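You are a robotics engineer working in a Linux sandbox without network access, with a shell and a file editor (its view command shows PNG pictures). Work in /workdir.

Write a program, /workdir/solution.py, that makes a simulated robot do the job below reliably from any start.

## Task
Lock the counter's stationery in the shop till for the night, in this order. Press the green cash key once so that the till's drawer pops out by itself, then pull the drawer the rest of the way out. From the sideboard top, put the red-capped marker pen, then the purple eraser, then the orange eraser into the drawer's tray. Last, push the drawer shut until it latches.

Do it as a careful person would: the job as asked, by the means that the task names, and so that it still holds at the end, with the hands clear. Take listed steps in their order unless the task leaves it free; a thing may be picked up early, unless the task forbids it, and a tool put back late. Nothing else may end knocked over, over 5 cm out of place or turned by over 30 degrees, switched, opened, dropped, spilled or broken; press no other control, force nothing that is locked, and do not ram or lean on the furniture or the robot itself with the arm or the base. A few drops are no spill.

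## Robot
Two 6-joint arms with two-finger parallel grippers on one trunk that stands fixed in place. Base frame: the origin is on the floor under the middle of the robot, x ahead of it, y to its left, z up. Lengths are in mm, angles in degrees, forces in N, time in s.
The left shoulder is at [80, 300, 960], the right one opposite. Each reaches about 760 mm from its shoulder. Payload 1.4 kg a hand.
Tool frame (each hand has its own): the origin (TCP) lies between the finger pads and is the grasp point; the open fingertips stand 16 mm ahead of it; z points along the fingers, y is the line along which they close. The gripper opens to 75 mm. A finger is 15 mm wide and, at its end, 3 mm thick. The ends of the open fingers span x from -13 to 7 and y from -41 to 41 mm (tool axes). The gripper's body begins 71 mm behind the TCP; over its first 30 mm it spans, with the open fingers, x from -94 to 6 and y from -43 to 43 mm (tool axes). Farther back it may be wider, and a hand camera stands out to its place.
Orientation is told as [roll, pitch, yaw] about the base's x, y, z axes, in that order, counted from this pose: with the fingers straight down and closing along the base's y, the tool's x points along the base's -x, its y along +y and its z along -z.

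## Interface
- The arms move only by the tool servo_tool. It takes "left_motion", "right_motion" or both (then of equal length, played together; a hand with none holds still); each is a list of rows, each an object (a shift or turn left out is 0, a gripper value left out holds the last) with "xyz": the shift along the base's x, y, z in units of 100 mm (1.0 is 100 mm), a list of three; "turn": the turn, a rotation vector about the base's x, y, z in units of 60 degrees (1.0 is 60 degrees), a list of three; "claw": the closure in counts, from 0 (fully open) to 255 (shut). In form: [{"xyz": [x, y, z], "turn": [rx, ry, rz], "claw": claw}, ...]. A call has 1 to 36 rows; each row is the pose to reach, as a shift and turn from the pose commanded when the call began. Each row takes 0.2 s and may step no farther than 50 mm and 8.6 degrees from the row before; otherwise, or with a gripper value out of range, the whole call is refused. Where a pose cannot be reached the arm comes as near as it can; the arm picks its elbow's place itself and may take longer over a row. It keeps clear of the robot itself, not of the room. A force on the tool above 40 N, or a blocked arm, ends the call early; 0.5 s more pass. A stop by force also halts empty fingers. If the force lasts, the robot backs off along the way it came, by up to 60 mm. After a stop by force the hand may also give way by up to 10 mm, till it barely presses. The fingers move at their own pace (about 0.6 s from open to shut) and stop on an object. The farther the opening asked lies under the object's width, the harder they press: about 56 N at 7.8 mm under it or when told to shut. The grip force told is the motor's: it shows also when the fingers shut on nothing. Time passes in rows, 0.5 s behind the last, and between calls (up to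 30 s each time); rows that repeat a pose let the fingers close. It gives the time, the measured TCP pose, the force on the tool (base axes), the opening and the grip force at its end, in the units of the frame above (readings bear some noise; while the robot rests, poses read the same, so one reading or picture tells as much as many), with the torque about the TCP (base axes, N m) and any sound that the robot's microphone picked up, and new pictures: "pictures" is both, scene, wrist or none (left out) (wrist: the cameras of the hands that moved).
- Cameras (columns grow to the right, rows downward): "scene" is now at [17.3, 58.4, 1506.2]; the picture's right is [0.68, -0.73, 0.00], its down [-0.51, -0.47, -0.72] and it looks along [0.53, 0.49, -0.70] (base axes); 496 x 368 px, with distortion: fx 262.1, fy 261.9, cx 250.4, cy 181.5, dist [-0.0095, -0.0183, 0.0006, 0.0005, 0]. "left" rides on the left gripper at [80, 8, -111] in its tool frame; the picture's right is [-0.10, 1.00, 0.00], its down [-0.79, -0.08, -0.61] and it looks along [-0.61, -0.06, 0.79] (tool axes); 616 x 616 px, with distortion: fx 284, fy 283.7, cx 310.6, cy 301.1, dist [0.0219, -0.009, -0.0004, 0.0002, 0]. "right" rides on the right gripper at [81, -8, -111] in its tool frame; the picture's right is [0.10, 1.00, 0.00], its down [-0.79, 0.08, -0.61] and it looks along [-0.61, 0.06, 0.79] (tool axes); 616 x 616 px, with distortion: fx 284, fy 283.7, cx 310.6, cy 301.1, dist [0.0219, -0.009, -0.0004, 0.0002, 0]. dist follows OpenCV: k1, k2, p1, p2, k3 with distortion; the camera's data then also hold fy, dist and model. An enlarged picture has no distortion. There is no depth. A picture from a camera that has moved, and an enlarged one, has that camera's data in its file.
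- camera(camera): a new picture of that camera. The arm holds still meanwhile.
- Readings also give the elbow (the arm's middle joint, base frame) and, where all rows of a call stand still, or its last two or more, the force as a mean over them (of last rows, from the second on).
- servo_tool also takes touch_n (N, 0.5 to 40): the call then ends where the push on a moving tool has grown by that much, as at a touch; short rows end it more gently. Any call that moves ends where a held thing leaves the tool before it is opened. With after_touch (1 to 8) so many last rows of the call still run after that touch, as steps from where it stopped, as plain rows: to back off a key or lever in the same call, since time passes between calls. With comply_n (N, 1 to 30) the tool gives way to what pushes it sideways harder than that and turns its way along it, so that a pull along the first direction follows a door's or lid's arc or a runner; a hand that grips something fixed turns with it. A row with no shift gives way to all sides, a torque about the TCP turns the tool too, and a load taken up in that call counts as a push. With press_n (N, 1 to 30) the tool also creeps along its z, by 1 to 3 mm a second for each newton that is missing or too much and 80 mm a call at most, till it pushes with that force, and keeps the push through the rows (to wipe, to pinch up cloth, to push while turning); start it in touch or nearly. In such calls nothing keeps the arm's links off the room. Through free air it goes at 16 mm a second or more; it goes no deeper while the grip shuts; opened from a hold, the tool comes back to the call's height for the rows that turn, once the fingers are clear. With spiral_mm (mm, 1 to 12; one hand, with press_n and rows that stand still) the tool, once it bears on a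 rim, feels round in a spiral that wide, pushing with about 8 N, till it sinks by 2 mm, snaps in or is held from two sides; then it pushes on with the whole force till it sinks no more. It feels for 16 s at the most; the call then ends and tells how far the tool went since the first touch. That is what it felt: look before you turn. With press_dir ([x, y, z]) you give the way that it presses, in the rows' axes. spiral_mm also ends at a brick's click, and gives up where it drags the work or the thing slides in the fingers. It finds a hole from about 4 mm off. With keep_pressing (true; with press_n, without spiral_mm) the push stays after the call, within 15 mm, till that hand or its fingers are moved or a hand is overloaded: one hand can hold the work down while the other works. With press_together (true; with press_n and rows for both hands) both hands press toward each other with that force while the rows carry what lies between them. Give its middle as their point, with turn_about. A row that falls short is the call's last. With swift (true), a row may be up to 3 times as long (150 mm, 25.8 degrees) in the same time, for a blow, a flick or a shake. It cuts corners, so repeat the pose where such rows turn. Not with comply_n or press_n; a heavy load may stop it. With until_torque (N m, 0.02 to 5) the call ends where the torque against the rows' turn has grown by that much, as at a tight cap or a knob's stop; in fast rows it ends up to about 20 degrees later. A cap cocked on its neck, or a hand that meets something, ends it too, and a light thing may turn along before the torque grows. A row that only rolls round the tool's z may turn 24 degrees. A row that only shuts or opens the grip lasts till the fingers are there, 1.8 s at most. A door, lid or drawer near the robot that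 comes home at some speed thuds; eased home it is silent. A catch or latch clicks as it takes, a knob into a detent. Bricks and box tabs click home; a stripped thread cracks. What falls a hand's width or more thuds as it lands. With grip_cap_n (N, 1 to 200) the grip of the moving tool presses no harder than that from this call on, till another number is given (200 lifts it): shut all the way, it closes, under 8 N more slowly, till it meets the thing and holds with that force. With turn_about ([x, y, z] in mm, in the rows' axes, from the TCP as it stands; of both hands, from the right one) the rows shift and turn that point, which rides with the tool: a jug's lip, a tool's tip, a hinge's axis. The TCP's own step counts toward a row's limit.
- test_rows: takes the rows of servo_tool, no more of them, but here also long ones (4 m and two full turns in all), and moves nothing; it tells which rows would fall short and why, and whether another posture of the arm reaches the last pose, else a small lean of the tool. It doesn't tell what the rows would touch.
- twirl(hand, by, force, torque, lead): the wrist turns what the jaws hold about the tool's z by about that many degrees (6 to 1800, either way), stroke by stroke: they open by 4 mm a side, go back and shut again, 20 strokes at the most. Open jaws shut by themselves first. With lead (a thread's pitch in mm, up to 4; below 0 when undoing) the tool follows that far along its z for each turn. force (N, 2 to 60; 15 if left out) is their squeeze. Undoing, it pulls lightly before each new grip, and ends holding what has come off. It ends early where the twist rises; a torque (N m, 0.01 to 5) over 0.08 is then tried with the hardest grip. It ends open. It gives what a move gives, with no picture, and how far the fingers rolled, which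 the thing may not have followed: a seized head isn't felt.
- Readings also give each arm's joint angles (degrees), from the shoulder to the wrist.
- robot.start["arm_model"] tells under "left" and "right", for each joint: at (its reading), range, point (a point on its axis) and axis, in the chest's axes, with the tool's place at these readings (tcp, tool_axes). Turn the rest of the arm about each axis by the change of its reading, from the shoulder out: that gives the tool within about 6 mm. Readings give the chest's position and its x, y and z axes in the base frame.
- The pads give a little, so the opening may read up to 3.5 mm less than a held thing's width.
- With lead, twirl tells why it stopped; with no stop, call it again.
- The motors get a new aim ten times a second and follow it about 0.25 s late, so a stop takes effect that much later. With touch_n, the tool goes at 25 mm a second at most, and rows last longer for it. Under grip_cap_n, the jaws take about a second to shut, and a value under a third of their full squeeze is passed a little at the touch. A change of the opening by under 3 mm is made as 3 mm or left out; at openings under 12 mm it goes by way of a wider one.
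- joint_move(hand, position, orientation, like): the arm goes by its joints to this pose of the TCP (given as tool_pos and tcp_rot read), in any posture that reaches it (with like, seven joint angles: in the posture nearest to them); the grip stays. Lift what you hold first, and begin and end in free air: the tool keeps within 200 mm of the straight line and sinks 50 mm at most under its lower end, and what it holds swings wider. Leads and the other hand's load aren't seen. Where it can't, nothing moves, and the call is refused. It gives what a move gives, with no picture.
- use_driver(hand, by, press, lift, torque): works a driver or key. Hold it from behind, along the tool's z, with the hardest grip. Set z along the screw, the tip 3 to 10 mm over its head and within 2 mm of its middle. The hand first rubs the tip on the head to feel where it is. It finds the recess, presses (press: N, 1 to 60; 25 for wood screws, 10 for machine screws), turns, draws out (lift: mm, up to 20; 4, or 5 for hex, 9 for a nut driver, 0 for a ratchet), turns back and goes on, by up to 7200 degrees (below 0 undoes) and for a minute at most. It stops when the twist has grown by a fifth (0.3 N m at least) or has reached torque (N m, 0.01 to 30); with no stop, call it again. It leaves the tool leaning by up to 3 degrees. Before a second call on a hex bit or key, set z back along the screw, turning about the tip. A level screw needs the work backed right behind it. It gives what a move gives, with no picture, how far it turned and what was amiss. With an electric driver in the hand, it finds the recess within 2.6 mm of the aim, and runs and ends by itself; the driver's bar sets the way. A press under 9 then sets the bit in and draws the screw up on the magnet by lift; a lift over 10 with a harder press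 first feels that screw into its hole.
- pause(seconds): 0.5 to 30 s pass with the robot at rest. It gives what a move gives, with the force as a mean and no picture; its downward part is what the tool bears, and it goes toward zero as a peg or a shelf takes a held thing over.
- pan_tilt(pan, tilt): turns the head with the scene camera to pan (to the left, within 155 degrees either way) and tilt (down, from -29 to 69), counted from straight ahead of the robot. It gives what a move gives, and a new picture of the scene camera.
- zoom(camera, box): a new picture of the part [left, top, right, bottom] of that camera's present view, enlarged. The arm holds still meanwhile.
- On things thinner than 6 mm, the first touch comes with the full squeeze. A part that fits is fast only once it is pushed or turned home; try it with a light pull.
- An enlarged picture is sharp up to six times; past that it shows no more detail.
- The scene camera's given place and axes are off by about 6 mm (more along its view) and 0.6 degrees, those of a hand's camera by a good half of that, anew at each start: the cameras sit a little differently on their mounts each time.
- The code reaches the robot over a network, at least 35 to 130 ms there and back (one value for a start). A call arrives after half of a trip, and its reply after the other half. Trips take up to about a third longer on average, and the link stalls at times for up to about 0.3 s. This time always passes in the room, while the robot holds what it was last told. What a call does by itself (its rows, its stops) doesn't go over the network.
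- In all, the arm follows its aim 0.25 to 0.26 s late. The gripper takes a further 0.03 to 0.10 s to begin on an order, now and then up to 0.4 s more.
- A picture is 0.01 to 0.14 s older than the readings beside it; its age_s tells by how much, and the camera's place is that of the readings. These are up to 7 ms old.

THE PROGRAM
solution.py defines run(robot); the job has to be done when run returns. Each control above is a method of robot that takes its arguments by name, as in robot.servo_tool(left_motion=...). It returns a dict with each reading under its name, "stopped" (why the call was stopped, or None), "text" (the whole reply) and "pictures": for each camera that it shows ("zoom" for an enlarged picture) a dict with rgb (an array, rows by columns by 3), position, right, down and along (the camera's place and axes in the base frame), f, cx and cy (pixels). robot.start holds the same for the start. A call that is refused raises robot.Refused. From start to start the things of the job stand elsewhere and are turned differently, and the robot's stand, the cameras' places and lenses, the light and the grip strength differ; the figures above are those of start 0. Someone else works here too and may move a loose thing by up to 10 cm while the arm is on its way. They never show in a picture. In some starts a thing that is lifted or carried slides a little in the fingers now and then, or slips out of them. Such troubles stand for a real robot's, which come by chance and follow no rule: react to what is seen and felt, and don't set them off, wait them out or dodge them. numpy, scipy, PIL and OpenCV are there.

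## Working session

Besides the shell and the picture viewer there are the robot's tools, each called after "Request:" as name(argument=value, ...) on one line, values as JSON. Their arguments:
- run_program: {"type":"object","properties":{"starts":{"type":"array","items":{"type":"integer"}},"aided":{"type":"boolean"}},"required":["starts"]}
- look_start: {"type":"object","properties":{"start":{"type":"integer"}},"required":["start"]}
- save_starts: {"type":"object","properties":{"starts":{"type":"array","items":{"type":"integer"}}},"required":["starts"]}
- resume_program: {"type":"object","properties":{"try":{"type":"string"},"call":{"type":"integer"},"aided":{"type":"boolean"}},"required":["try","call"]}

Start 0 reads:
t: 0.0
left_tool_pos: [305.5, 300.1, 884.7]
left_tcp_rot: [0.3, -0.1, -0.5]
left_ft_force: [0.3, 0.5, 0.3]
left_torque: [0.0, -0.01, -0.01]
left_gripper_width: 75.0
left_grasp_force: 0.0
left_joint angles: [0.2, 7.9, 0.0, 118.3, 53.7, 90.3, -0.3]
left_elbow: [116.0, 300.0, 1221.1]
right_tool_pos: [397.4, -300.3, 884.2]
right_tcp_rot: [0.3, 0.0, 0.1]
right_ft_force: [0.5, 0.3, -0.1]
right_torque: [0.01, 0.0, 0.01]
right_gripper_width: 75.0
right_grasp_force: 0.1
right_joint angles: [-0.2, 26.8, 0.0, 93.3, 59.9, 89.7, -0.3]
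right_elbow: [199.0, -300.2, 1196.0]
chest position: [0.1, -0.1, 960.0]
chest axes: [[1.0, 0.0, 0.0], [0.0, 1.0, 0.0], [0.0, 0.0, 1.0]]
head pan, tilt: [42.7, 44.1]
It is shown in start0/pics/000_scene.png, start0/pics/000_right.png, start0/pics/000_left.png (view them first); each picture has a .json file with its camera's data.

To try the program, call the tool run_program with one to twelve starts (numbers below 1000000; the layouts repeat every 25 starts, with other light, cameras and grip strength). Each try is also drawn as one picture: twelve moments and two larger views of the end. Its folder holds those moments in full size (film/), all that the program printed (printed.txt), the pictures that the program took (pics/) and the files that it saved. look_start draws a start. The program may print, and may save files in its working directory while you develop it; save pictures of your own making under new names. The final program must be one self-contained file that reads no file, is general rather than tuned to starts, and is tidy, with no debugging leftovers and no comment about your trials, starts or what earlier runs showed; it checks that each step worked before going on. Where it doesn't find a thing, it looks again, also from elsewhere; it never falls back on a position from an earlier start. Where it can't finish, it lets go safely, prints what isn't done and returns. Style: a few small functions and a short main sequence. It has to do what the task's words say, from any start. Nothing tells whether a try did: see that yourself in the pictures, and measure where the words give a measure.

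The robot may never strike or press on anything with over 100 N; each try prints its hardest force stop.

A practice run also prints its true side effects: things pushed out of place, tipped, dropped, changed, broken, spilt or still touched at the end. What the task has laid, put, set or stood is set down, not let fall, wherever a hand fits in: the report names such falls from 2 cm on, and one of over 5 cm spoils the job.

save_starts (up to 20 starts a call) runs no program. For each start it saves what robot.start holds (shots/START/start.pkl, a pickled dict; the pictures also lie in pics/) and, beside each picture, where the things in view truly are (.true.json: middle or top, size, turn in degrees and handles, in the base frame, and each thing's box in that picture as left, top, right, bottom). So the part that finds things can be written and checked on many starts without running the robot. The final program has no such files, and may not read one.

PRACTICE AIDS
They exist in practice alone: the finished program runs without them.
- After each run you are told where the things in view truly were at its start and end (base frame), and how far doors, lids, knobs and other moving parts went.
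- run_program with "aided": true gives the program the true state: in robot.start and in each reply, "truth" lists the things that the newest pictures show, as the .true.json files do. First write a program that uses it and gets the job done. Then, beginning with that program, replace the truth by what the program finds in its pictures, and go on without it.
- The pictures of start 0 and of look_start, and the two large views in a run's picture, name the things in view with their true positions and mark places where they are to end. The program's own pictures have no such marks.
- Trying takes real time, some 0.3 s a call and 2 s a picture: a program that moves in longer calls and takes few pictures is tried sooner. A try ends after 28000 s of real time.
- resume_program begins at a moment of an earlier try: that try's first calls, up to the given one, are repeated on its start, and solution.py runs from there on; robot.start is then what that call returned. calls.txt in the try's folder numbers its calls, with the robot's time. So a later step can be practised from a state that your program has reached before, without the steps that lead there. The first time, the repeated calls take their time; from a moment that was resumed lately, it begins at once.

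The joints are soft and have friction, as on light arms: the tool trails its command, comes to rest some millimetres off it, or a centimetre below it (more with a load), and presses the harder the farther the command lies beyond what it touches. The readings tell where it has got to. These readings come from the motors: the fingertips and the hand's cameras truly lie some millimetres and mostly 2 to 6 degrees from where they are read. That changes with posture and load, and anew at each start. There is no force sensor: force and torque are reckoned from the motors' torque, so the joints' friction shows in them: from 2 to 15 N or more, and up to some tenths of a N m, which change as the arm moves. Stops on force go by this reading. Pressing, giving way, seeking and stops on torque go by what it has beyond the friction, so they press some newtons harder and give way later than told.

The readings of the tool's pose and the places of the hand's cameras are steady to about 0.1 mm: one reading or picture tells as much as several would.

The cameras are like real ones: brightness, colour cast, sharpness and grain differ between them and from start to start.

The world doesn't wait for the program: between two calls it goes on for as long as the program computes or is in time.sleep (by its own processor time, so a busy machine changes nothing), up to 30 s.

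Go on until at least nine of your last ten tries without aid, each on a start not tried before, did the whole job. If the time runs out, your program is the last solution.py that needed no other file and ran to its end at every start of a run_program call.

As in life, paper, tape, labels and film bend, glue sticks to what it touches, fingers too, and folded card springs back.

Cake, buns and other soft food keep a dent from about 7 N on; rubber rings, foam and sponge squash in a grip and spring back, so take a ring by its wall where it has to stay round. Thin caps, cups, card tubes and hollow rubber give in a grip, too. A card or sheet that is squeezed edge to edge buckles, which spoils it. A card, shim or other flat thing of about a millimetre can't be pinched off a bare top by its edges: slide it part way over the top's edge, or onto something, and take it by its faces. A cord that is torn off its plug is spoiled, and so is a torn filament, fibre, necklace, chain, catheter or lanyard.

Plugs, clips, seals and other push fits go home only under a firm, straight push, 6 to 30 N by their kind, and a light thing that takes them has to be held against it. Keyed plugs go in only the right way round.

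```bash
cd /workdir; ls -laR . | head -50; cat start0/pics/*.json; nproc; python3 -V; python3 -c "import cv2, scipy, numpy; print(cv2.__version__, scipy.__version__, numpy.__version__)"
```

```text
.:
total 16
drwxr-xr-x  4 agent agent 4096 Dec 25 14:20 .
drwxr-xr-x 22 root  root  4096 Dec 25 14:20 ..
drwxr-xr-x  2 agent agent 4096 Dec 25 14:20 pics
drwxr-xr-x  3 agent agent 4096 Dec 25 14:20 start0

./pics:
total 8
drwxr-xr-x 2 agent agent 4096 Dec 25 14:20 .
drwxr-xr-x 4 agent agent 4096 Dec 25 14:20 ..

./start0:
total 12
drwxr-xr-x 3 agent agent 4096 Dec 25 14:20 .
drwxr-xr-x 4 agent agent 4096 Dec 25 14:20 ..
drwxr-xr-x 2 agent agent 4096 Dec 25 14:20 pics

./start0/pics:
total 1208
drwxr-xr-x 2 agent agent   4096 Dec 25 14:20 .
drwxr-xr-x 3 agent agent   4096 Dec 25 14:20 ..
-rw-r--r-- 1 agent agent    274 Jan  1  1970 000_left.json
-rw-r--r-- 1 agent agent 513343 Jan  1  1970 000_left.png
-rw-r--r-- 1 agent agent    274 Jan  1  1970 000_right.json
-rw-r--r-- 1 agent agent 439835 Jan  1  1970 000_right.png
-rw-r--r-- 1 agent agent    273 Jan  1  1970 000_scene.json
-rw-r--r-- 1 agent agent 256594 Jan  1  1970 000_scene.png
{"position": [225.4, 308.1, 995.6], "right": [0.1049, 0.9944, 0.0039], "down": [0.7859, -0.0853, 0.6123], "along": [0.6093, -0.0611, -0.7906], "f": 284.0, "cx": 310.6, "cy": 301.1, "fy": 283.7, "dist": [0.0219, -0.009, -0.0004, 0.0002, 0], "model": "radial", "age_s": 0.028}{"position": [317.5, -309.6, 994.9], "right": [-0.1009, 0.9949, 0.0049], "down": [0.7865, 0.0768, 0.6127], "along": [0.6092, 0.0656, -0.7903], "f": 284.0, "cx": 310.6, "cy": 301.1, "fy": 283.7, "dist": [0.0219, -0.009, -0.0004, 0.0002, 0], "model": "radial", "age_s": 0.033}{"position": [17.3, 58.4, 1506.2], "right": [0.6783, -0.7348, 0.0], "down": [-0.5117, -0.4723, -0.7177],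 "along": [0.5273, 0.4868, -0.6964], "f": 262.1, "cx": 250.4, "cy": 181.5, "fy": 261.9, "dist": [-0.0095, -0.0183, 0.0006, 0.0005, 0], "model": "radial", "age_s": 0.033}2
Python 3.13.15
4.12.0 1.16.1 2.3.5
```

View /workdir/start0/pics/000_scene.png

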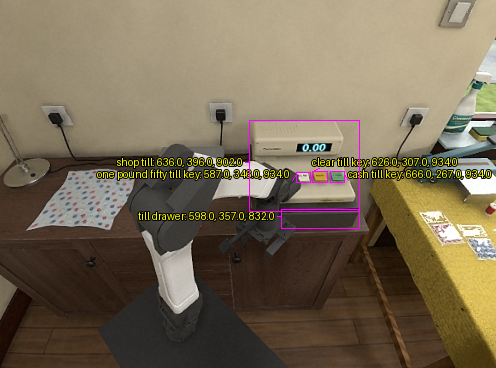

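View /workdir/start0/pics/000_left.png

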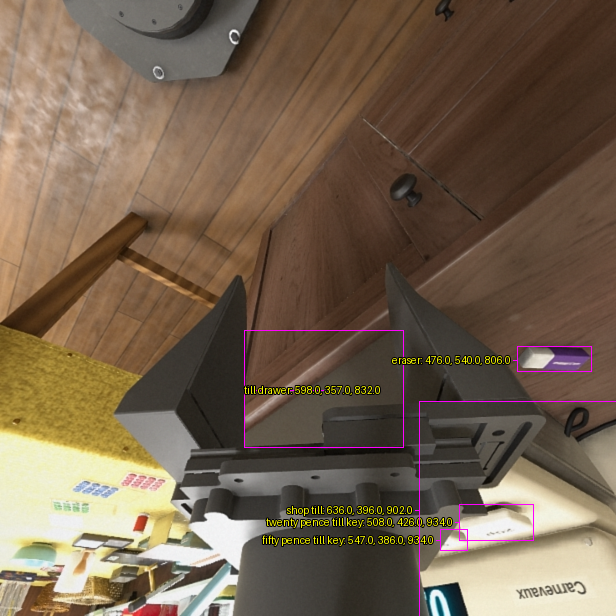

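View /workdir/start0/pics/000_right.png

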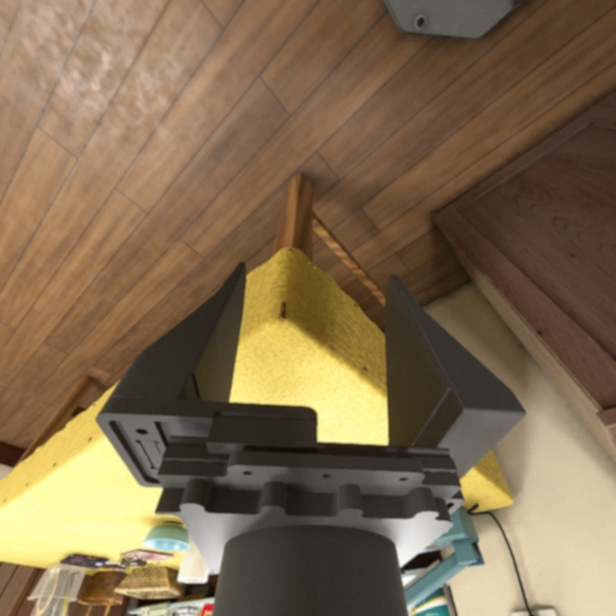

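Request:
save_starts(starts=[0,1,2,3,4,5,6,7,8,9,10,11,12,13,14,15,16,17,18,19])

```text
shots/0: start.pkl, pics/000_scene.true.json, pics/000_right.true.json, pics/000_left.true.json
shots/1: start.pkl, pics/000_scene.true.json, pics/000_right.true.json, pics/000_left.true.json
shots/2: start.pkl, pics/000_scene.true.json, pics/000_right.true.json, pics/000_left.true.json
shots/3: start.pkl, pics/000_scene.true.json, pics/000_right.true.json, pics/000_left.true.json
shots/4: start.pkl, pics/000_scene.true.json, pics/000_right.true.json, pics/000_left.true.json
shots/5: start.pkl, pics/000_scene.true.json, pics/000_right.true.json, pics/000_left.true.json
shots/6: start.pkl, pics/000_scene.true.json, pics/000_right.true.json, pics/000_left.true.json
shots/7: start.pkl, pics/000_scene.true.json, pics/000_right.true.json, pics/000_left.true.json
shots/8: start.pkl, pics/000_scene.true.json, pics/000_right.true.json, pics/000_left.true.json
shots/9: start.pkl, pics/000_scene.true.json, pics/000_right.true.json, pics/000_left.true.json
shots/10: start.pkl, pics/000_scene.true.json, pics/000_right.true.json, pics/000_left.true.json
shots/11: start.pkl, pics/000_scene.true.json, pics/000_right.true.json, pics/000_left.true.json
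shots/12: start.pkl, pics/000_scene.true.json, pics/000_right.true.json, pics/000_left.true.json
shots/13: start.pkl, pics/000_scene.true.json, pics/000_right.true.json, pics/000_left.true.json
shots/14: start.pkl, pics/000_scene.true.json, pics/000_right.true.json, pics/000_left.true.json
shots/15: start.pkl, pics/000_scene.true.json, pics/000_right.true.json, pics/000_left.true.json
shots/16: start.pkl, pics/000_scene.true.json, pics/000_right.true.json, pics/000_left.true.json
shots/17: start.pkl, pics/000_scene.true.json, pics/000_right.true.json, pics/000_left.true.json
shots/18: start.pkl, pics/000_scene.true.json, pics/000_right.true.json, pics/000_left.true.json
shots/19: start.pkl, pics/000_scene.true.json, pics/000_right.true.json, pics/000_left.true.json
```

```bash
cd /workdir; ls -R shots/0; cat shots/0/pics/*.true.json; python3 -c "
import pickle
d=pickle.load(open('shots/0/start.pkl','rb'))
for k,v in d.items():
    if k=='pictures':
        for c,p in v.items(): print(c,{a:(b if a!='rgb' else b.shape) for a,b in p.items()})
    else: print(k,':',v)
"
```

```text
shots/0:
pics
start.pkl

shots/0/pics:
000_left.json
000_left.png
000_left.true.json
000_right.json
000_right.png
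000_right.true.json
000_scene.json
000_scene.png
000_scene.true.json
{"time_s": 0.0, "things": [{"name": "cash till key", "centre": [666.0, 267.0, 934.0], "handles": [[666.0, 267.0, 938.0]], "moves": "slides", "axis": [0.0, 0.0, -1.0], "now": -0.0, "shut_open": [0.0, 4.0]}, {"name": "till drawer", "centre": [598.0, 357.0, 832.0], "handles": [[508.0, 268.0, 850.0]], "moves": "slides", "axis": [-0.71, -0.71, 0.0], "now": 0.0, "shut_open": [0.0, 150.0], "box": [244, 330, 403, 447]}, {"name": "eraser", "centre": [476.0, 540.0, 806.0], "size": [62.0, 22.0, 12.0], "yaw": -100.0, "tilt": 0, "foot_top_z": [800.0, 812.0], "box": [517, 346, 591, 371]}, {"name": "twenty pence till key", "centre": [508.0, 426.0, 934.0], "handles": [[508.0, 426.0, 938.0]], "moves": "slides", "axis": [0.0, 0.0, -1.0], "now": -0.0, "shut_open": [0.0, 4.0], "box": [459, 504, 533, 540]}, {"name": "fifty pence till key", "centre": [547.0, 386.0, 934.0], "handles": [[547.0, 386.0, 938.0]], "moves": "slides", "axis": [0.0, 0.0, -1.0], "now": -0.0, "shut_open": [0.0, 4.0], "box": [440, 529, 467, 550]}, {"name": "one pound fifty till key", "centre": [587.0, 346.0, 934.0], "handles": [[587.0, 346.0, 938.0]], "moves": "slides", "axis": [0.0, 0.0, -1.0], "now": -0.0, "shut_open": [0.0, 4.0]}, {"name": "clear till key", "centre": [626.0, 307.0, 934.0], "handles": [[626.0, 307.0, 938.0]], "moves": "slides", "axis": [0.0, 0.0, -1.0], "now": -0.0, "shut_open": [0.0, 4.0]}, {"name": "shop till", "centre": [636.0, 396.0, 902.0], "size": [330.0, 340.0, 205.0], "yaw": -45.0, "tilt": 0, "foot_top_z": [800.0, 1005.0], "box": [419, 401, 633, 622]}]}{"time_s": 0.0, "things": [{"name": "cash till key", "centre": [666.0, 267.0, 934.0], "handles": [[666.0, 267.0, 938.0]], "moves": "slides", "axis": [0.0, 0.0, -1.0], "now": -0.0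, "shut_open": [0.0, 4.0]}, {"name": "till drawer", "centre": [598.0, 357.0, 832.0], "handles": [[508.0, 268.0, 850.0]], "moves": "slides", "axis": [-0.71, -0.71, 0.0], "now": 0.0, "shut_open": [0.0, 150.0]}, {"name": "eraser", "centre": [476.0, 540.0, 806.0], "size": [62.0, 22.0, 12.0], "yaw": -100.0, "tilt": 0, "foot_top_z": [800.0, 812.0]}, {"name": "twenty pence till key", "centre": [508.0, 426.0, 934.0], "handles": [[508.0, 426.0, 938.0]], "moves": "slides", "axis": [0.0, 0.0, -1.0], "now": -0.0, "shut_open": [0.0, 4.0]}, {"name": "fifty pence till key", "centre": [547.0, 386.0, 934.0], "handles": [[547.0, 386.0, 938.0]], "moves": "slides", "axis": [0.0, 0.0, -1.0], "now": -0.0, "shut_open": [0.0, 4.0]}, {"name": "one pound fifty till key", "centre": [587.0, 346.0, 934.0], "handles": [[587.0, 346.0, 938.0]], "moves": "slides", "axis": [0.0, 0.0, -1.0], "now": -0.0, "shut_open": [0.0, 4.0]}, {"name": "clear till key", "centre": [626.0, 307.0, 934.0], "handles": [[626.0, 307.0, 938.0]], "moves": "slides", "axis": [0.0, 0.0, -1.0], "now": -0.0, "shut_open": [0.0, 4.0]}, {"name": "shop till", "centre": [636.0, 396.0, 902.0], "size": [330.0, 340.0, 205.0], "yaw": -45.0, "tilt": 0, "foot_top_z": [800.0, 1005.0]}]}{"time_s": 0.0, "things": [{"name": "cash till key", "centre": [666.0, 267.0, 934.0], "handles": [[666.0, 267.0, 938.0]], "moves": "slides", "axis": [0.0, 0.0, -1.0], "now": -0.0, "shut_open": [0.0, 4.0], "box": [330, 171, 344, 182]}, {"name": "till drawer", "centre": [598.0, 357.0, 832.0], "handles": [[508.0, 268.0, 850.0]], "moves": "slides", "axis": [-0.71, -0.71, 0.0], "now": 0.0, "shut_open": [0.0, 150.0], "box": [281, 209, 359, 228]}, {"name": "eraser", "centre": [476.0, 540.0, 806.0], "size": [62.0, 22.0, 12.0], "yaw": -100.0, "tilt": 0, "foot_top_z": [800.0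, 812.0]}, {"name": "twenty pence till key", "centre": [508.0, 426.0, 934.0], "handles": [[508.0, 426.0, 938.0]], "moves": "slides", "axis": [0.0, 0.0, -1.0], "now": -0.0, "shut_open": [0.0, 4.0]}, {"name": "fifty pence till key", "centre": [547.0, 386.0, 934.0], "handles": [[547.0, 386.0, 938.0]], "moves": "slides", "axis": [0.0, 0.0, -1.0], "now": -0.0, "shut_open": [0.0, 4.0]}, {"name": "one pound fifty till key", "centre": [587.0, 346.0, 934.0], "handles": [[587.0, 346.0, 938.0]], "moves": "slides", "axis": [0.0, 0.0, -1.0], "now": -0.0, "shut_open": [0.0, 4.0], "box": [296, 172, 310, 182]}, {"name": "clear till key", "centre": [626.0, 307.0, 934.0], "handles": [[626.0, 307.0, 938.0]], "moves": "slides", "axis": [0.0, 0.0, -1.0], "now": -0.0, "shut_open": [0.0, 4.0], "box": [312, 171, 327, 182]}, {"name": "shop till", "centre": [636.0, 396.0, 902.0], "size": [330.0, 340.0, 205.0], "yaw": -45.0, "tilt": 0, "foot_top_z": [800.0, 1005.0], "box": [249, 120, 359, 211]}]}stopped : None
text : t: 0.0
left_tool_pos: [305.5, 300.1, 884.7]
left_tcp_rot: [0.3, -0.1, -0.5]
left_ft_force: [0.3, 0.5, 0.3]
left_torque: [0.0, -0.01, -0.01]
left_gripper_width: 75.0
left_grasp_force: 0.0
left_joint angles: [0.2, 7.9, 0.0, 118.3, 53.7, 90.3, -0.3]
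left_elbow: [116.0, 300.0, 1221.1]
right_tool_pos: [397.4, -300.3, 884.2]
right_tcp_rot: [0.3, 0.0, 0.1]
right_ft_force: [0.5, 0.3, -0.1]
right_torque: [0.01, 0.0, 0.01]
right_gripper_width: 75.0
right_grasp_force: 0.1
right_joint angles: [-0.2, 26.8, 0.0, 93.3, 59.9, 89.7, -0.3]
right_elbow: [199.0, -300.2, 1196.0]
chest position: [0.1, -0.1, 960.0]
chest axes: [[1.0, 0.0, 0.0], [0.0, 1.0, 0.0], [0.0, 0.0, 1.0]]
head pan, tilt: [42.7, 44.1]
t : 0.0
left_tool_pos : [305.5, 300.1, 884.7]
left_tcp_rot : [0.3, -0.1, -0.5]
left_ft_force : [0.3, 0.5, 0.3]
left_torque : [0.0, -0.01, -0.01]
left_gripper_width : 75.0
left_grasp_force : 0.0
left_joint angles : [0.2, 7.9, 0.0, 118.3, 53.7, 90.3, -0.3]
left_elbow : [116.0, 300.0, 1221.1]
right_tool_pos : [397.4, -300.3, 884.2]
right_tcp_rot : [0.3, 0.0, 0.1]
right_ft_force : [0.5, 0.3, -0.1]
right_torque : [0.01, 0.0, 0.01]
right_gripper_width : 75.0
right_grasp_force : 0.1
right_joint angles : [-0.2, 26.8, 0.0, 93.3, 59.9, 89.7, -0.3]
right_elbow : [199.0, -300.2, 1196.0]
chest position : [0.1, -0.1, 960.0]
chest axes : [[1.0, 0.0, 0.0], [0.0, 1.0, 0.0], [0.0, 0.0, 1.0]]
head pan, tilt : [42.7, 44.1]
scene {'position': array([  17.3,   58.4, 1506.2]), 'right': array([ 0.6783, -0.7348,  0.    ]), 'down': array([-0.5117, -0.4723, -0.7177]), 'along': array([ 0.5273,  0.4868, -0.6964]), 'f': 262.1, 'cx': 250.4, 'cy': 181.5, 'fy': 261.9, 'dist': array([-0.0095, -0.0183,  0.0006,  0.0005,  0.    ]), 'model': 'radial', 'age_s': 0.033, 'rgb': (368, 496, 3)}
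right {'position': array([ 317.5, -309.6,  994.9]), 'right': array([-0.1009,  0.9949,  0.0049]), 'down': array([0.7865, 0.0768, 0.6127]), 'along': array([ 0.6092,  0.0656, -0.7903]), 'f': 284.0, 'cx': 310.6, 'cy': 301.1, 'fy': 283.7, 'dist': array([ 0.0219, -0.009 , -0.0004,  0.0002,  0.    ]), 'model': 'radial', 'age_s': 0.033, 'rgb': (616, 616, 3)}
left {'position': array([225.4, 308.1, 995.6]), 'right': array([0.1049, 0.9944, 0.0039]), 'down': array([ 0.7859, -0.0853,  0.6123]), 'along': array([ 0.6093, -0.0611, -0.7906]), 'f': 284.0, 'cx': 310.6, 'cy': 301.1, 'fy': 283.7, 'dist': array([ 0.0219, -0.009 , -0.0004,  0.0002,  0.    ]), 'model': 'radial', 'age_s': 0.028, 'rgb': (616, 616, 3)}
arm_model : {'left': {'at': [0.22, 7.93, 0.0, 118.34, 53.68, 90.28, -0.28], 'range': [[-148.0, 173.0], [-88.0, 118.0], [0.0, 0.0], [2.0, 175.0], [-88.0, 88.0], [2.0, 178.0], [-118.0, 118.0]], 'point': [[60.0, 300.0, -40.9], [80.0, 299.9, 0.0], [80.0, 299.9, 0.0], [116.4, 299.8, 261.5], [349.4, 298.9, 164.9], [389.0, 298.7, 91.0], [349.5, 299.1, 55.6]], 'axis': [[0.0, 0.0, -1.0], [0.0038, 1.0, 0.0], [0.0, 0.0, 0.0], [0.0038, 1.0, 0.0], [0.0038, 1.0, 0.0], [1.0, -0.0038, 0.0009], [-0.0009, -0.0048, 1.0]], 'slides': [False, False, False, False, False, False, False], 'tcp': [305.6, 300.1, -75.4], 'tool_axes': [[-1.0, 0.0087, -0.0009], [0.0087, 1.0, 0.0048], [0.0009, 0.0048, -1.0]]}, 'right': {'at': [-0.17, 26.82, 0.0, 93.29, 59.87, 89.66, -0.28], 'range': [[-148.0, 173.0], [-88.0, 118.0], [0.0, 0.0], [2.0, 175.0], [-88.0, 88.0], [2.0, 178.0], [-118.0, 118.0]], 'point': [[60.0, -300.0, -40.9], [80.0, -300.0, 0.0], [80.0, -300.0, 0.0], [199.1, -300.4, 235.6], [441.1, -301.1, 164.6], [480.7, -301.2, 90.7], [441.2, -300.9, 55.3]], 'axis': [[0.0, 0.0, 1.0], [0.0029, 1.0, 0.0], [0.0, 0.0, 0.0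], [0.0029, 1.0, 0.0], [0.0029, 1.0, 0.0], [-1.0, 0.0029, -0.0005], [0.0005, 0.006, -1.0]], 'slides': [False, False, False, False, False, False, False], 'tcp': [397.3, -300.2, -75.7], 'tool_axes': [[-1.0, -0.002, -0.0006], [-0.002, 1.0, 0.006], [0.0005, 0.006, -1.0]]}}
```

Request:
save_starts(starts=[20,21,22,23,24])

```text
shots/20: start.pkl, pics/000_scene.true.json, pics/000_right.true.json, pics/000_left.true.json
shots/21: start.pkl, pics/000_scene.true.json, pics/000_right.true.json, pics/000_left.true.json
shots/22: start.pkl, pics/000_scene.true.json, pics/000_right.true.json, pics/000_left.true.json
shots/23: start.pkl, pics/000_scene.true.json, pics/000_right.true.json, pics/000_left.true.json
shots/24: start.pkl, pics/000_scene.true.json, pics/000_right.true.json, pics/000_left.true.json
```

```bash
cd /workdir; mkdir -p tmp; python3 -c "
import pickle, json, numpy as np, cv2
ims=[]
for s in range(25):
    d=pickle.load(open(f'shots/{s}/start.pkl','rb'))
    im=d['pictures']['scene']['rgb'].copy()
    cv2.putText(im,str(s),(5,25),0,0.8,(255,0,0),2)
    ims.append(im)
    t=json.load(open(f'shots/{s}/pics/000_scene.true.json'))['things']
    print('---',s,'pan',d['head pan, tilt'],'L',d['left_tool_pos'],d['left_tcp_rot'],'R',d['right_tool_pos'],d['right_tcp_rot'],'chest',d['chest position'], 'f',d['pictures']['scene']['f'])
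    for x in t:
        if 'key' in x['name'] and 'cash' not in x['name']: continue
        print('   ',x['name'],x['centre'],x.get('size',''),x.get('yaw',''),x.get('handles',''),x.get('axis',''),x.get('shut_open',''),x.get('foot_top_z',''))
ims+= [np.zeros_like(ims[0])]*2
for k in range(3):
    g=np.vstack([np.hstack(ims[k*9+i*3:k*9+i*3+3]) for i in range(3)])
    cv2.imwrite(f'tmp/scenes{k}.png',g[:,:,::-1])
"
```

```text
--- 0 pan [42.7, 44.1] L [305.5, 300.1, 884.7] [0.3, -0.1, -0.5] R [397.4, -300.3, 884.2] [0.3, 0.0, 0.1] chest [0.1, -0.1, 960.0] f 262.1
    cash till key [666.0, 267.0, 934.0]   [[666.0, 267.0, 938.0]] [0.0, 0.0, -1.0] [0.0, 4.0] 
    till drawer [598.0, 357.0, 832.0]   [[508.0, 268.0, 850.0]] [-0.71, -0.71, 0.0] [0.0, 150.0] 
    eraser [476.0, 540.0, 806.0] [62.0, 22.0, 12.0] -100.0    [800.0, 812.0]
    shop till [636.0, 396.0, 902.0] [330.0, 340.0, 205.0] -45.0    [800.0, 1005.0]
--- 1 pan [20.6, 37.3] L [398.0, 300.8, 885.7] [0.0, -0.3, 0.0] R [397.8, -300.5, 884.3] [-0.5, -0.2, 0.5] chest [-0.0, 0.1, 960.0] f 228.6
    cash till key [737.0, 197.0, 934.0]   [[737.0, 197.0, 938.0]] [0.0, 0.0, -1.0] [0.0, 4.0] 
    till drawer [669.0, 287.0, 832.0]   [[579.0, 197.0, 850.0]] [-0.71, -0.71, 0.0] [0.0, 150.0] 
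    marker pen [470.0, 463.0, 809.0] [135.0, 20.0, 18.0] 137.0    [800.0, 818.0]
    eraser [421.0, 371.0, 806.0] [62.0, 22.0, 12.0] 174.0    [800.0, 812.0]
    eraser [556.0, 482.0, 806.0] [62.0, 22.0, 12.0] -166.0    [800.0, 812.0]
    coin [368.0, 495.0, 801.0] [24.0, 24.0, 2.0] -45.0    [800.0, 802.0]
    shop till [707.0, 325.0, 902.0] [330.0, 340.0, 205.0] -45.0    [800.0, 1005.0]
    cash box lid [500.0, 670.0, 876.0]   [[441.0, 610.0, 860.0]] [-0.71, 0.71, 0.0] [0.0, 105.0] 
    cash box [502.0, 672.0, 826.0] [250.0, 168.0, 53.0] -45.0    [800.0, 853.0]
    top sideboard drawer [334.0, 631.0, 630.0]   [[223.0, 520.0, 660.0]] [-0.71, -0.71, 0.0] [0.0, 308.0] 
--- 2 pan [-14.6, 52.2] L [397.7, 298.1, 885.5] [-0.1, -0.3, -0.7] R [398.5, -299.9, 884.4] [-0.4, -0.4, 0.4] chest [0.0, 0.1, 960.0] f 239.1
    cash till key [660.0, -282.0, 934.0]   [[660.0, -282.0, 938.0]] [0.0, 0.0, -1.0] [0.0, 4.0] 
    till drawer [676.0, -170.0, 832.0]   [[549.0, -170.0, 850.0]] [-1.0, 0.0, 0.0] [0.0, 150.0] 
    marker pen [624.0, 222.0, 809.0] [135.0, 20.0, 18.0] -12.0    [800.0, 818.0]Traceback (most recent call last):
  File "<string>", line 13, in <module>
    print('   ',x['name'],x['centre'],x.get('size',''),x.get('yaw',''),x.get('handles',''),x.get('axis',''),x.get('shut_open',''),x.get('foot_top_z',''))
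                          ~^^^^^^^^^^
KeyError: 'centre'
```

View /workdir/tmp/scenes0.png

```text
The path /workdir/tmp/scenes0.png does not exist. Please provide a valid path.
```

View /workdir/tmp/scenes1.png

```text
The path /workdir/tmp/scenes1.png does not exist. Please provide a valid path.
```

View /workdir/tmp/scenes2.png

```text
The path /workdir/tmp/scenes2.png does not exist. Please provide a valid path.
```

```bash
cd /workdir; mkdir -p tmp; python3 -c "
import pickle, json, numpy as np, cv2
ims=[]
for s in range(25):
    d=pickle.load(open(f'shots/{s}/start.pkl','rb'))
    im=d['pictures']['scene']['rgb'].copy()
    cv2.putText(im,str(s),(5,25),0,0.8,(255,0,0),2)
    ims.append(im)
    t=json.load(open(f'shots/{s}/pics/000_scene.true.json'))['things']
    print('---',s,'pan',d['head pan, tilt'],'L',d['left_tool_pos'],'R',d['right_tool_pos'], 'f',d['pictures']['scene']['f'])
    o=[]
    for x in t:
        if 'key' in x['name'] and 'cash' not in x['name']: continue
        if x['name']=='till drawer': o.append(f\"drawer h {x['handles'][0]} {x['shut_open'][1]}\"); continue
        o.append(' '.join(str(v) for v in [x['name'],[int(a) for a in x.get('centre',x.get('top',[]))],[int(a) for a in x.get('size',[])] if x['name'] not in ('eraser','marker pen') else '',x.get('yaw','')]))
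    print('; '.join(o))
ims+= [np.zeros_like(ims[0])]*2
for k in range(3):
    g=np.vstack([np.hstack(ims[k*9+i*3:k*9+i*3+3]) for i in range(3)])
    cv2.imwrite(f'tmp/scenes{k}.png',g[:,:,::-1])
"
```

```text
--- 0 pan [42.7, 44.1] L [305.5, 300.1, 884.7] R [397.4, -300.3, 884.2] f 262.1
cash till key [666, 267, 934] [] ; drawer h [508.0, 268.0, 850.0] 150.0; eraser [476, 540, 806]  -100.0; shop till [636, 396, 902] [330, 340, 205] -45.0
--- 1 pan [20.6, 37.3] L [398.0, 300.8, 885.7] R [397.8, -300.5, 884.3] f 228.6
cash till key [737, 197, 934] [] ; drawer h [579.0, 197.0, 850.0] 150.0; marker pen [470, 463, 809]  137.0; eraser [421, 371, 806]  174.0; eraser [556, 482, 806]  -166.0; coin [368, 495, 801] [24, 24, 2] -45.0; shop till [707, 325, 902] [330, 340, 205] -45.0; cash box lid [500, 670, 876] [] ; cash box [502, 672, 826] [250, 168, 53] -45.0; top sideboard drawer [334, 631, 630] [] 
--- 2 pan [-14.6, 52.2] L [397.7, 298.1, 885.5] R [398.5, -299.9, 884.4] f 239.1
cash till key [660, -282, 934] [] ; drawer h [549.0, -170.0, 850.0] 150.0; marker pen [624, 222, 809]  -12.0; till coin tray [617, -170, 816] [260, 90] -90.0; eraser [565, 44, 806]  152.0; eraser [674, 34, 806]  160.0; coin [610, 190, 801] [24, 24, 2] -90.0; cash box key [739, 219, 836] [] ; top sideboard drawer [682, 310, 630] [] ; shop till [730, -170, 902] [330, 340, 205] -90.0; bag of carded red buttons [570, -675, 765] [90, 140, 10] -86.0; cash box lid [828, 220, 876] [] 
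--- 3 pan [21.1, 42.7] L [399.8, 301.0, 885.5] R [396.9, -300.8, 884.6] f 269.8
cash till key [737, 197, 934] [] ; drawer h [579.0, 197.0, 850.0] 150.0; marker pen [456, 401, 809]  27.0; till coin tray [627, 245, 816] [260, 90] -45.0; eraser [355, 423, 806]  -48.0; eraser [576, 501, 806]  158.0; coin [368, 495, 801] [24, 24, 2] -45.0; shop till [707, 325, 902] [330, 340, 205] -45.0; cash box lid [500, 670, 876] [] ; cash box [502, 672, 826] [250, 168, 53] -45.0; top sideboard drawer [334, 631, 630] [] ; shop till cord [781, 526, 818] [] 
--- 4 pan [-6.1, 51.2] L [397.2, 298.0, 885.1] R [398.3, -297.1, 884.4] f 247.4
cash till key [660, -182, 934] [] ; drawer h [549.0, -70.0, 850.0] 150.0; marker pen [563, 326, 809]  -86.0; eraser [675, 212, 806]  -41.0; eraser [696, 283, 806]  48.0; coin [610, 290, 801] [24, 24, 2] -90.0; bag of carded red buttons [570, -575, 765] [90, 140, 10] -86.0; top sideboard drawer [682, 410, 630] [] ; cash box lid [828, 320, 876] [] ; shop till [730, -70, 902] [330, 340, 205] -90.0; cash box [830, 320, 826] [250, 168, 53] -90.0
--- 5 pan [-2.3, 46.2] L [399.4, 303.0, 885.8] R [398.1, -302.8, 884.3] f 227.8
cash till key [710, -232, 934] [] ; drawer h [599.0, -120.0, 850.0] 150.0; marker pen [687, 274, 810]  37.0; eraser [629, 85, 806]  164.0; eraser [734, 160, 806]  3.0; bag of carded red buttons [620, -625, 765] [90, 140, 10] -86.0; top sideboard drawer [732, 360, 630] [] 
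--- 6 pan [35.6, 59.2] L [398.2, 298.6, 886.1] R [396.9, -297.2, 884.5] f 229.2
cash till key [737, 126, 934] [] ; drawer h [579.0, 127.0, 850.0] 150.0; marker pen [415, 443, 809]  134.0; eraser [456, 305, 806]  -74.0; coin [368, 424, 801] [24, 24, 2] -45.0; cash box lid [500, 599, 876] [] ; cash box [502, 601, 826] [250, 168, 53] -45.0; shop till [707, 255, 902] [330, 340, 205] -45.0; top sideboard drawer [334, 560, 630] [] ; shop till plug [670, 600, 1000] [36, 40, 43] -45.0; shop till cord [781, 456, 818] [] 
--- 7 pan [12.6, 57.9] L [397.1, 297.8, 885.4] R [396.4, -300.4, 884.1] f 234.1
cash till key [610, -232, 934] [] ; drawer h [499.0, -120.0, 850.0] 150.0; marker pen [520, 256, 810]  124.0; till coin tray [567, -120, 816] [260, 90] -90.0; eraser [659, 170, 806]  -109.0; eraser [630, 72, 806]  -176.0; coin [560, 240, 801] [24, 24, 2] -90.0; cash box key [689, 269, 836] [] ; top sideboard drawer [632, 360, 630] [] ; bag of carded red buttons [520, -625, 765] [90, 140, 10] -86.0; shop till [680, -120, 902] [330, 340, 205] -90.0; cash box lid [778, 270, 876] [] 
--- 8 pan [-10.6, 54.1] L [396.6, 300.3, 885.6] R [217.7, -616.2, 882.4] f 253.5
cash till key [610, -432, 934] [] ; drawer h [499.0, -320.0, 850.0] 150.0; marker pen [586, 81, 808]  -24.0; eraser [508, -56, 806]  -83.0; eraser [686, -110, 806]  -161.0; coin [560, 40, 801] [24, 24, 2] -90.0; floral cotton square [672, 437, 801] [] ; bag of carded red buttons [520, -825, 765] [90, 140, 10] -86.0; top sideboard drawer [632, 160, 630] [] ; cash box key [689, 69, 836] [] ; bag of carded blue buttons [455, -925, 765] [90, 140, 10] -95.0; cash box lid [778, 70, 876] [] 
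--- 9 pan [-17.5, 38.9] L [397.3, 299.4, 884.4] R [397.6, -303.0, 884.0] f 237.2
cash till key [660, -282, 934] [] ; drawer h [549.0, -170.0, 850.0] 150.0; marker pen [597, 139, 809]  167.0; eraser [698, 137, 806]  108.0; eraser [635, 68, 806]  123.0; coin [610, 190, 801] [24, 24, 2] -90.0; top sideboard drawer [682, 310, 630] [] ; shop till [730, -170, 902] [330, 340, 205] -90.0; bag of carded red buttons [570, -675, 765] [90, 140, 10] -86.0; cash box lid [828, 220, 876] [] ; floral cotton square [722, 587, 801] [] ; cash box [830, 220, 826] [250, 168, 53] -90.0
--- 10 pan [41.8, 44.6] L [305.2, 302.0, 884.9] R [397.9, -300.7, 884.7] f 232.3
cash till key [666, 197, 934] [] ; drawer h [508.0, 197.0, 850.0] 150.0; marker pen [316, 438, 809]  -51.0; eraser [369, 537, 806]  -89.0; eraser [433, 466, 806]  57.0; coin [297, 495, 801] [24, 24, 2] -45.0; shop till [636, 325, 902] [330, 340, 205] -45.0; cash box lid [430, 670, 876] [] ; cash box [431, 672, 826] [250, 168, 53] -45.0; top sideboard drawer [263, 631, 630] [] 
--- 11 pan [20.7, 41.4] L [397.9, 302.6, 885.3] R [397.2, -302.3, 884.3] f 254.1
cash till key [737, 126, 934] [] ; drawer h [579.0, 127.0, 850.0] 150.0; marker pen [389, 397, 809]  62.0; eraser [465, 369, 806]  -76.0; eraser [504, 436, 806]  -58.0; coin [368, 424, 801] [24, 24, 2] -45.0; cash box lid [500, 599, 876] [] ; cash box [502, 601, 826] [250, 168, 53] -45.0; shop till [707, 255, 902] [330, 340, 205] -45.0; top sideboard drawer [334, 560, 630] [] ; shop till plug [670, 600, 1000] [36, 40, 43] -45.0; shop till cord [781, 456, 818] [] 
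--- 12 pan [-5.5, 53.6] L [398.2, 302.5, 886.0] R [398.0, -302.5, 884.3] f 265.4
cash till key [710, -232, 934] [] ; drawer h [599.0, -120.0, 850.0] 150.0; marker pen [640, 254, 809]  -121.0; eraser [631, 130, 806]  -165.0; eraser [716, 150, 806]  88.0; coin [660, 240, 801] [24, 24, 2] -90.0; bag of carded red buttons [620, -625, 765] [90, 140, 10] -86.0; top sideboard drawer [732, 360, 630] [] 
--- 13 pan [-2.0, 41.8] L [398.2, 300.3, 885.8] R [267.7, -589.9, 882.5] f 233.4
cash till key [610, -332, 934] [] ; drawer h [499.0, -220.0, 850.0] 150.0; marker pen [538, 153, 809]  -109.0; eraser [530, 32, 806]  62.0; eraser [587, -1, 806]  -108.0; coin [560, 140, 801] [24, 24, 2] -90.0; bag of carded red buttons [520, -725, 765] [90, 140, 10] -86.0; bag of carded blue buttons [455, -825, 765] [90, 140, 10] -95.0; top sideboard drawer [632, 260, 630] [] ; floral cotton square [672, 537, 801] [] ; cash box lid [778, 170, 876] [] ; cash box [780, 170, 826] [250, 168, 53] -90.0; bag of carded green buttons [442, -965, 765] [90, 140, 10] -76.0
--- 14 pan [14.3, 50.7] L [399.1, 302.5, 885.5] R [398.1, -300.8, 883.9] f 226.4
cash till key [710, -232, 934] [] ; drawer h [599.0, -120.0, 850.0] 150.0; marker pen [647, 307, 809]  45.0; eraser [607, 189, 806]  111.0; eraser [751, 163, 806]  -60.0; coin [660, 240, 801] [24, 24, 2] -90.0; bag of carded red buttons [620, -625, 765] [90, 140, 10] -86.0; top sideboard drawer [732, 360, 630] [] 
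--- 15 pan [19.5, 44.9] L [397.4, 299.2, 884.8] R [394.3, -300.1, 884.5] f 240.5
cash till key [737, 197, 934] [] ; drawer h [579.0, 197.0, 850.0] 150.0; marker pen [397, 466, 809]  -112.0; till coin tray [627, 245, 816] [260, 90] -45.0; eraser [479, 400, 806]  -137.0; eraser [558, 482, 806]  117.0; coin [368, 495, 801] [24, 24, 2] -45.0; shop till [707, 325, 902] [330, 340, 205] -45.0; cash box lid [500, 670, 876] [] ; cash box [502, 672, 826] [250, 168, 53] -45.0; top sideboard drawer [334, 631, 630] [] 
--- 16 pan [-3.0, 54.9] L [398.5, 298.5, 884.4] R [397.0, -302.4, 883.9] f 237.5
cash till key [610, -232, 934] [] ; drawer h [499.0, -120.0, 850.0] 150.0; marker pen [538, 206, 809]  -15.0; till coin tray [567, -120, 816] [260, 90] -90.0; eraser [533, 136, 806]  -155.0; eraser [610, 99, 806]  104.0; coin [560, 240, 801] [24, 24, 2] -90.0; top sideboard drawer [632, 360, 630] [] ; bag of carded red buttons [520, -625, 765] [90, 140, 10] -86.0; shop till [680, -120, 902] [330, 340, 205] -90.0; cash box lid [778, 270, 876] [] ; cash box [780, 270, 826] [250, 168, 53] -90.0
--- 17 pan [5.3, 57.3] L [397.5, 301.3, 885.9] R [397.9, -301.0, 884.7] f 269.4
cash till key [660, -282, 934] [] ; drawer h [549.0, -170.0, 850.0] 150.0; marker pen [629, 213, 809]  -13.0; eraser [571, 110, 806]  -79.0; eraser [656, 127, 806]  160.0; coin [610, 190, 801] [24, 24, 2] -90.0; top sideboard drawer [682, 310, 630] [] ; shop till [730, -170, 902] [330, 340, 205] -90.0; bag of carded red buttons [570, -675, 765] [90, 140, 10] -86.0; cash box lid [828, 220, 876] [] ; floral cotton square [722, 587, 801] [] ; cash box [830, 220, 826] [250, 168, 53] -90.0
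--- 18 pan [8.5, 48.4] L [396.4, 296.6, 886.6] R [393.9, -303.1, 884.7] f 272.3
cash till key [660, -82, 934] [] ; drawer h [549.0, 30.0, 850.0] 150.0; marker pen [569, 351, 809]  -94.0; till coin tray [617, 30, 816] [260, 90] -90.0; eraser [672, 368, 806]  -95.0; eraser [669, 290, 806]  -81.0; bag of carded red buttons [570, -475, 765] [90, 140, 10] -86.0; bag of carded blue buttons [505, -575, 765] [90, 140, 10] -95.0; top sideboard drawer [682, 510, 630] [] ; cash box lid [828, 420, 876] [] 
--- 19 pan [34.8, 47.0] L [305.4, 300.4, 884.9] R [396.9, -302.7, 884.5] f 236.3
cash till key [666, 267, 934] [] ; drawer h [508.0, 268.0, 850.0] 150.0; marker pen [366, 476, 809]  7.0; till coin tray [556, 316, 816] [260, 90] -45.0; eraser [465, 540, 806]  -121.0; shop till [636, 396, 902] [330, 340, 205] -45.0
--- 20 pan [26.5, 39.7] L [306.7, 298.9, 884.9] R [397.5, -299.5, 884.3] f 248.8
cash till key [666, 267, 934] [] ; drawer h [508.0, 268.0, 850.0] 150.0; till coin tray [556, 316, 816] [260, 90] -45.0; eraser [380, 525, 806]  -160.0; eraser [527, 595, 806]  21.0; shop till [636, 396, 902] [330, 340, 205] -45.0
--- 21 pan [13.8, 55.3] L [397.6, 301.2, 885.2] R [396.4, -299.9, 884.3] f 241.2
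cash till key [660, -182, 934] [] ; drawer h [549.0, -70.0, 850.0] 150.0; marker pen [668, 301, 809]  59.0; eraser [573, 193, 806]  146.0; eraser [696, 182, 806]  -137.0; coin [610, 290, 801] [24, 24, 2] -90.0; bag of carded red buttons [570, -575, 765] [90, 140, 10] -86.0; top sideboard drawer [682, 410, 630] [] ; bag of carded blue buttons [505, -675, 765] [90, 140, 10] -95.0; cash box lid [828, 320, 876] [] ; cash box [830, 320, 826] [250, 168, 53] -90.0; shop till [730, -70, 902] [330, 340, 205] -90.0
--- 22 pan [31.9, 39.7] L [394.7, 300.1, 887.1] R [396.8, -300.4, 884.1] f 252.7
cash till key [808, 126, 934] [] ; drawer h [650.0, 127.0, 850.0] 150.0; marker pen [457, 459, 809]  -81.0; eraser [450, 337, 806]  116.0; eraser [533, 293, 806]  40.0; coin [438, 424, 801] [24, 24, 2] -45.0; cash box key [509, 536, 836] [] ; cash box lid [571, 599, 876] [] ; cash box [573, 601, 826] [250, 168, 53] -45.0; top sideboard drawer [404, 560, 630] [] ; shop till [778, 255, 902] [330, 340, 205] -45.0
--- 23 pan [2.0, 62.0] L [397.9, 300.2, 885.5] R [279.8, -580.0, 885.7] f 235.0
cash till key [610, -332, 934] [] ; drawer h [499.0, -220.0, 850.0] 150.0; marker pen [547, 190, 809]  -176.0; till coin tray [567, -220, 816] [260, 90] -90.0; eraser [508, 111, 806]  -131.0; eraser [654, 61, 806]  -122.0; coin [560, 140, 801] [24, 24, 2] -90.0; bag of carded red buttons [520, -725, 765] [90, 140, 10] -86.0; bag of carded blue buttons [455, -825, 765] [90, 140, 10] -95.0; top sideboard drawer [632, 260, 630] [] ; floral cotton square [672, 537, 801] [] ; cash box lid [778, 170, 876] [] ; cash box [780, 170, 826] [250, 168, 53] -90.0; bag of carded green buttons [442, -965, 765] [90, 140, 10] -76.0
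--- 24 pan [47.2, 60.3] L [306.6, 302.2, 884.8] R [395.5, -299.7, 884.6] f 229.0
cash till key [666, 267, 934] [] ; drawer h [508.0, 268.0, 850.0] 150.0; eraser [379, 564, 806]  -148.0; eraser [532, 610, 806]  -164.0; shop till [636, 396, 902] [330, 340, 205] -45.0
```

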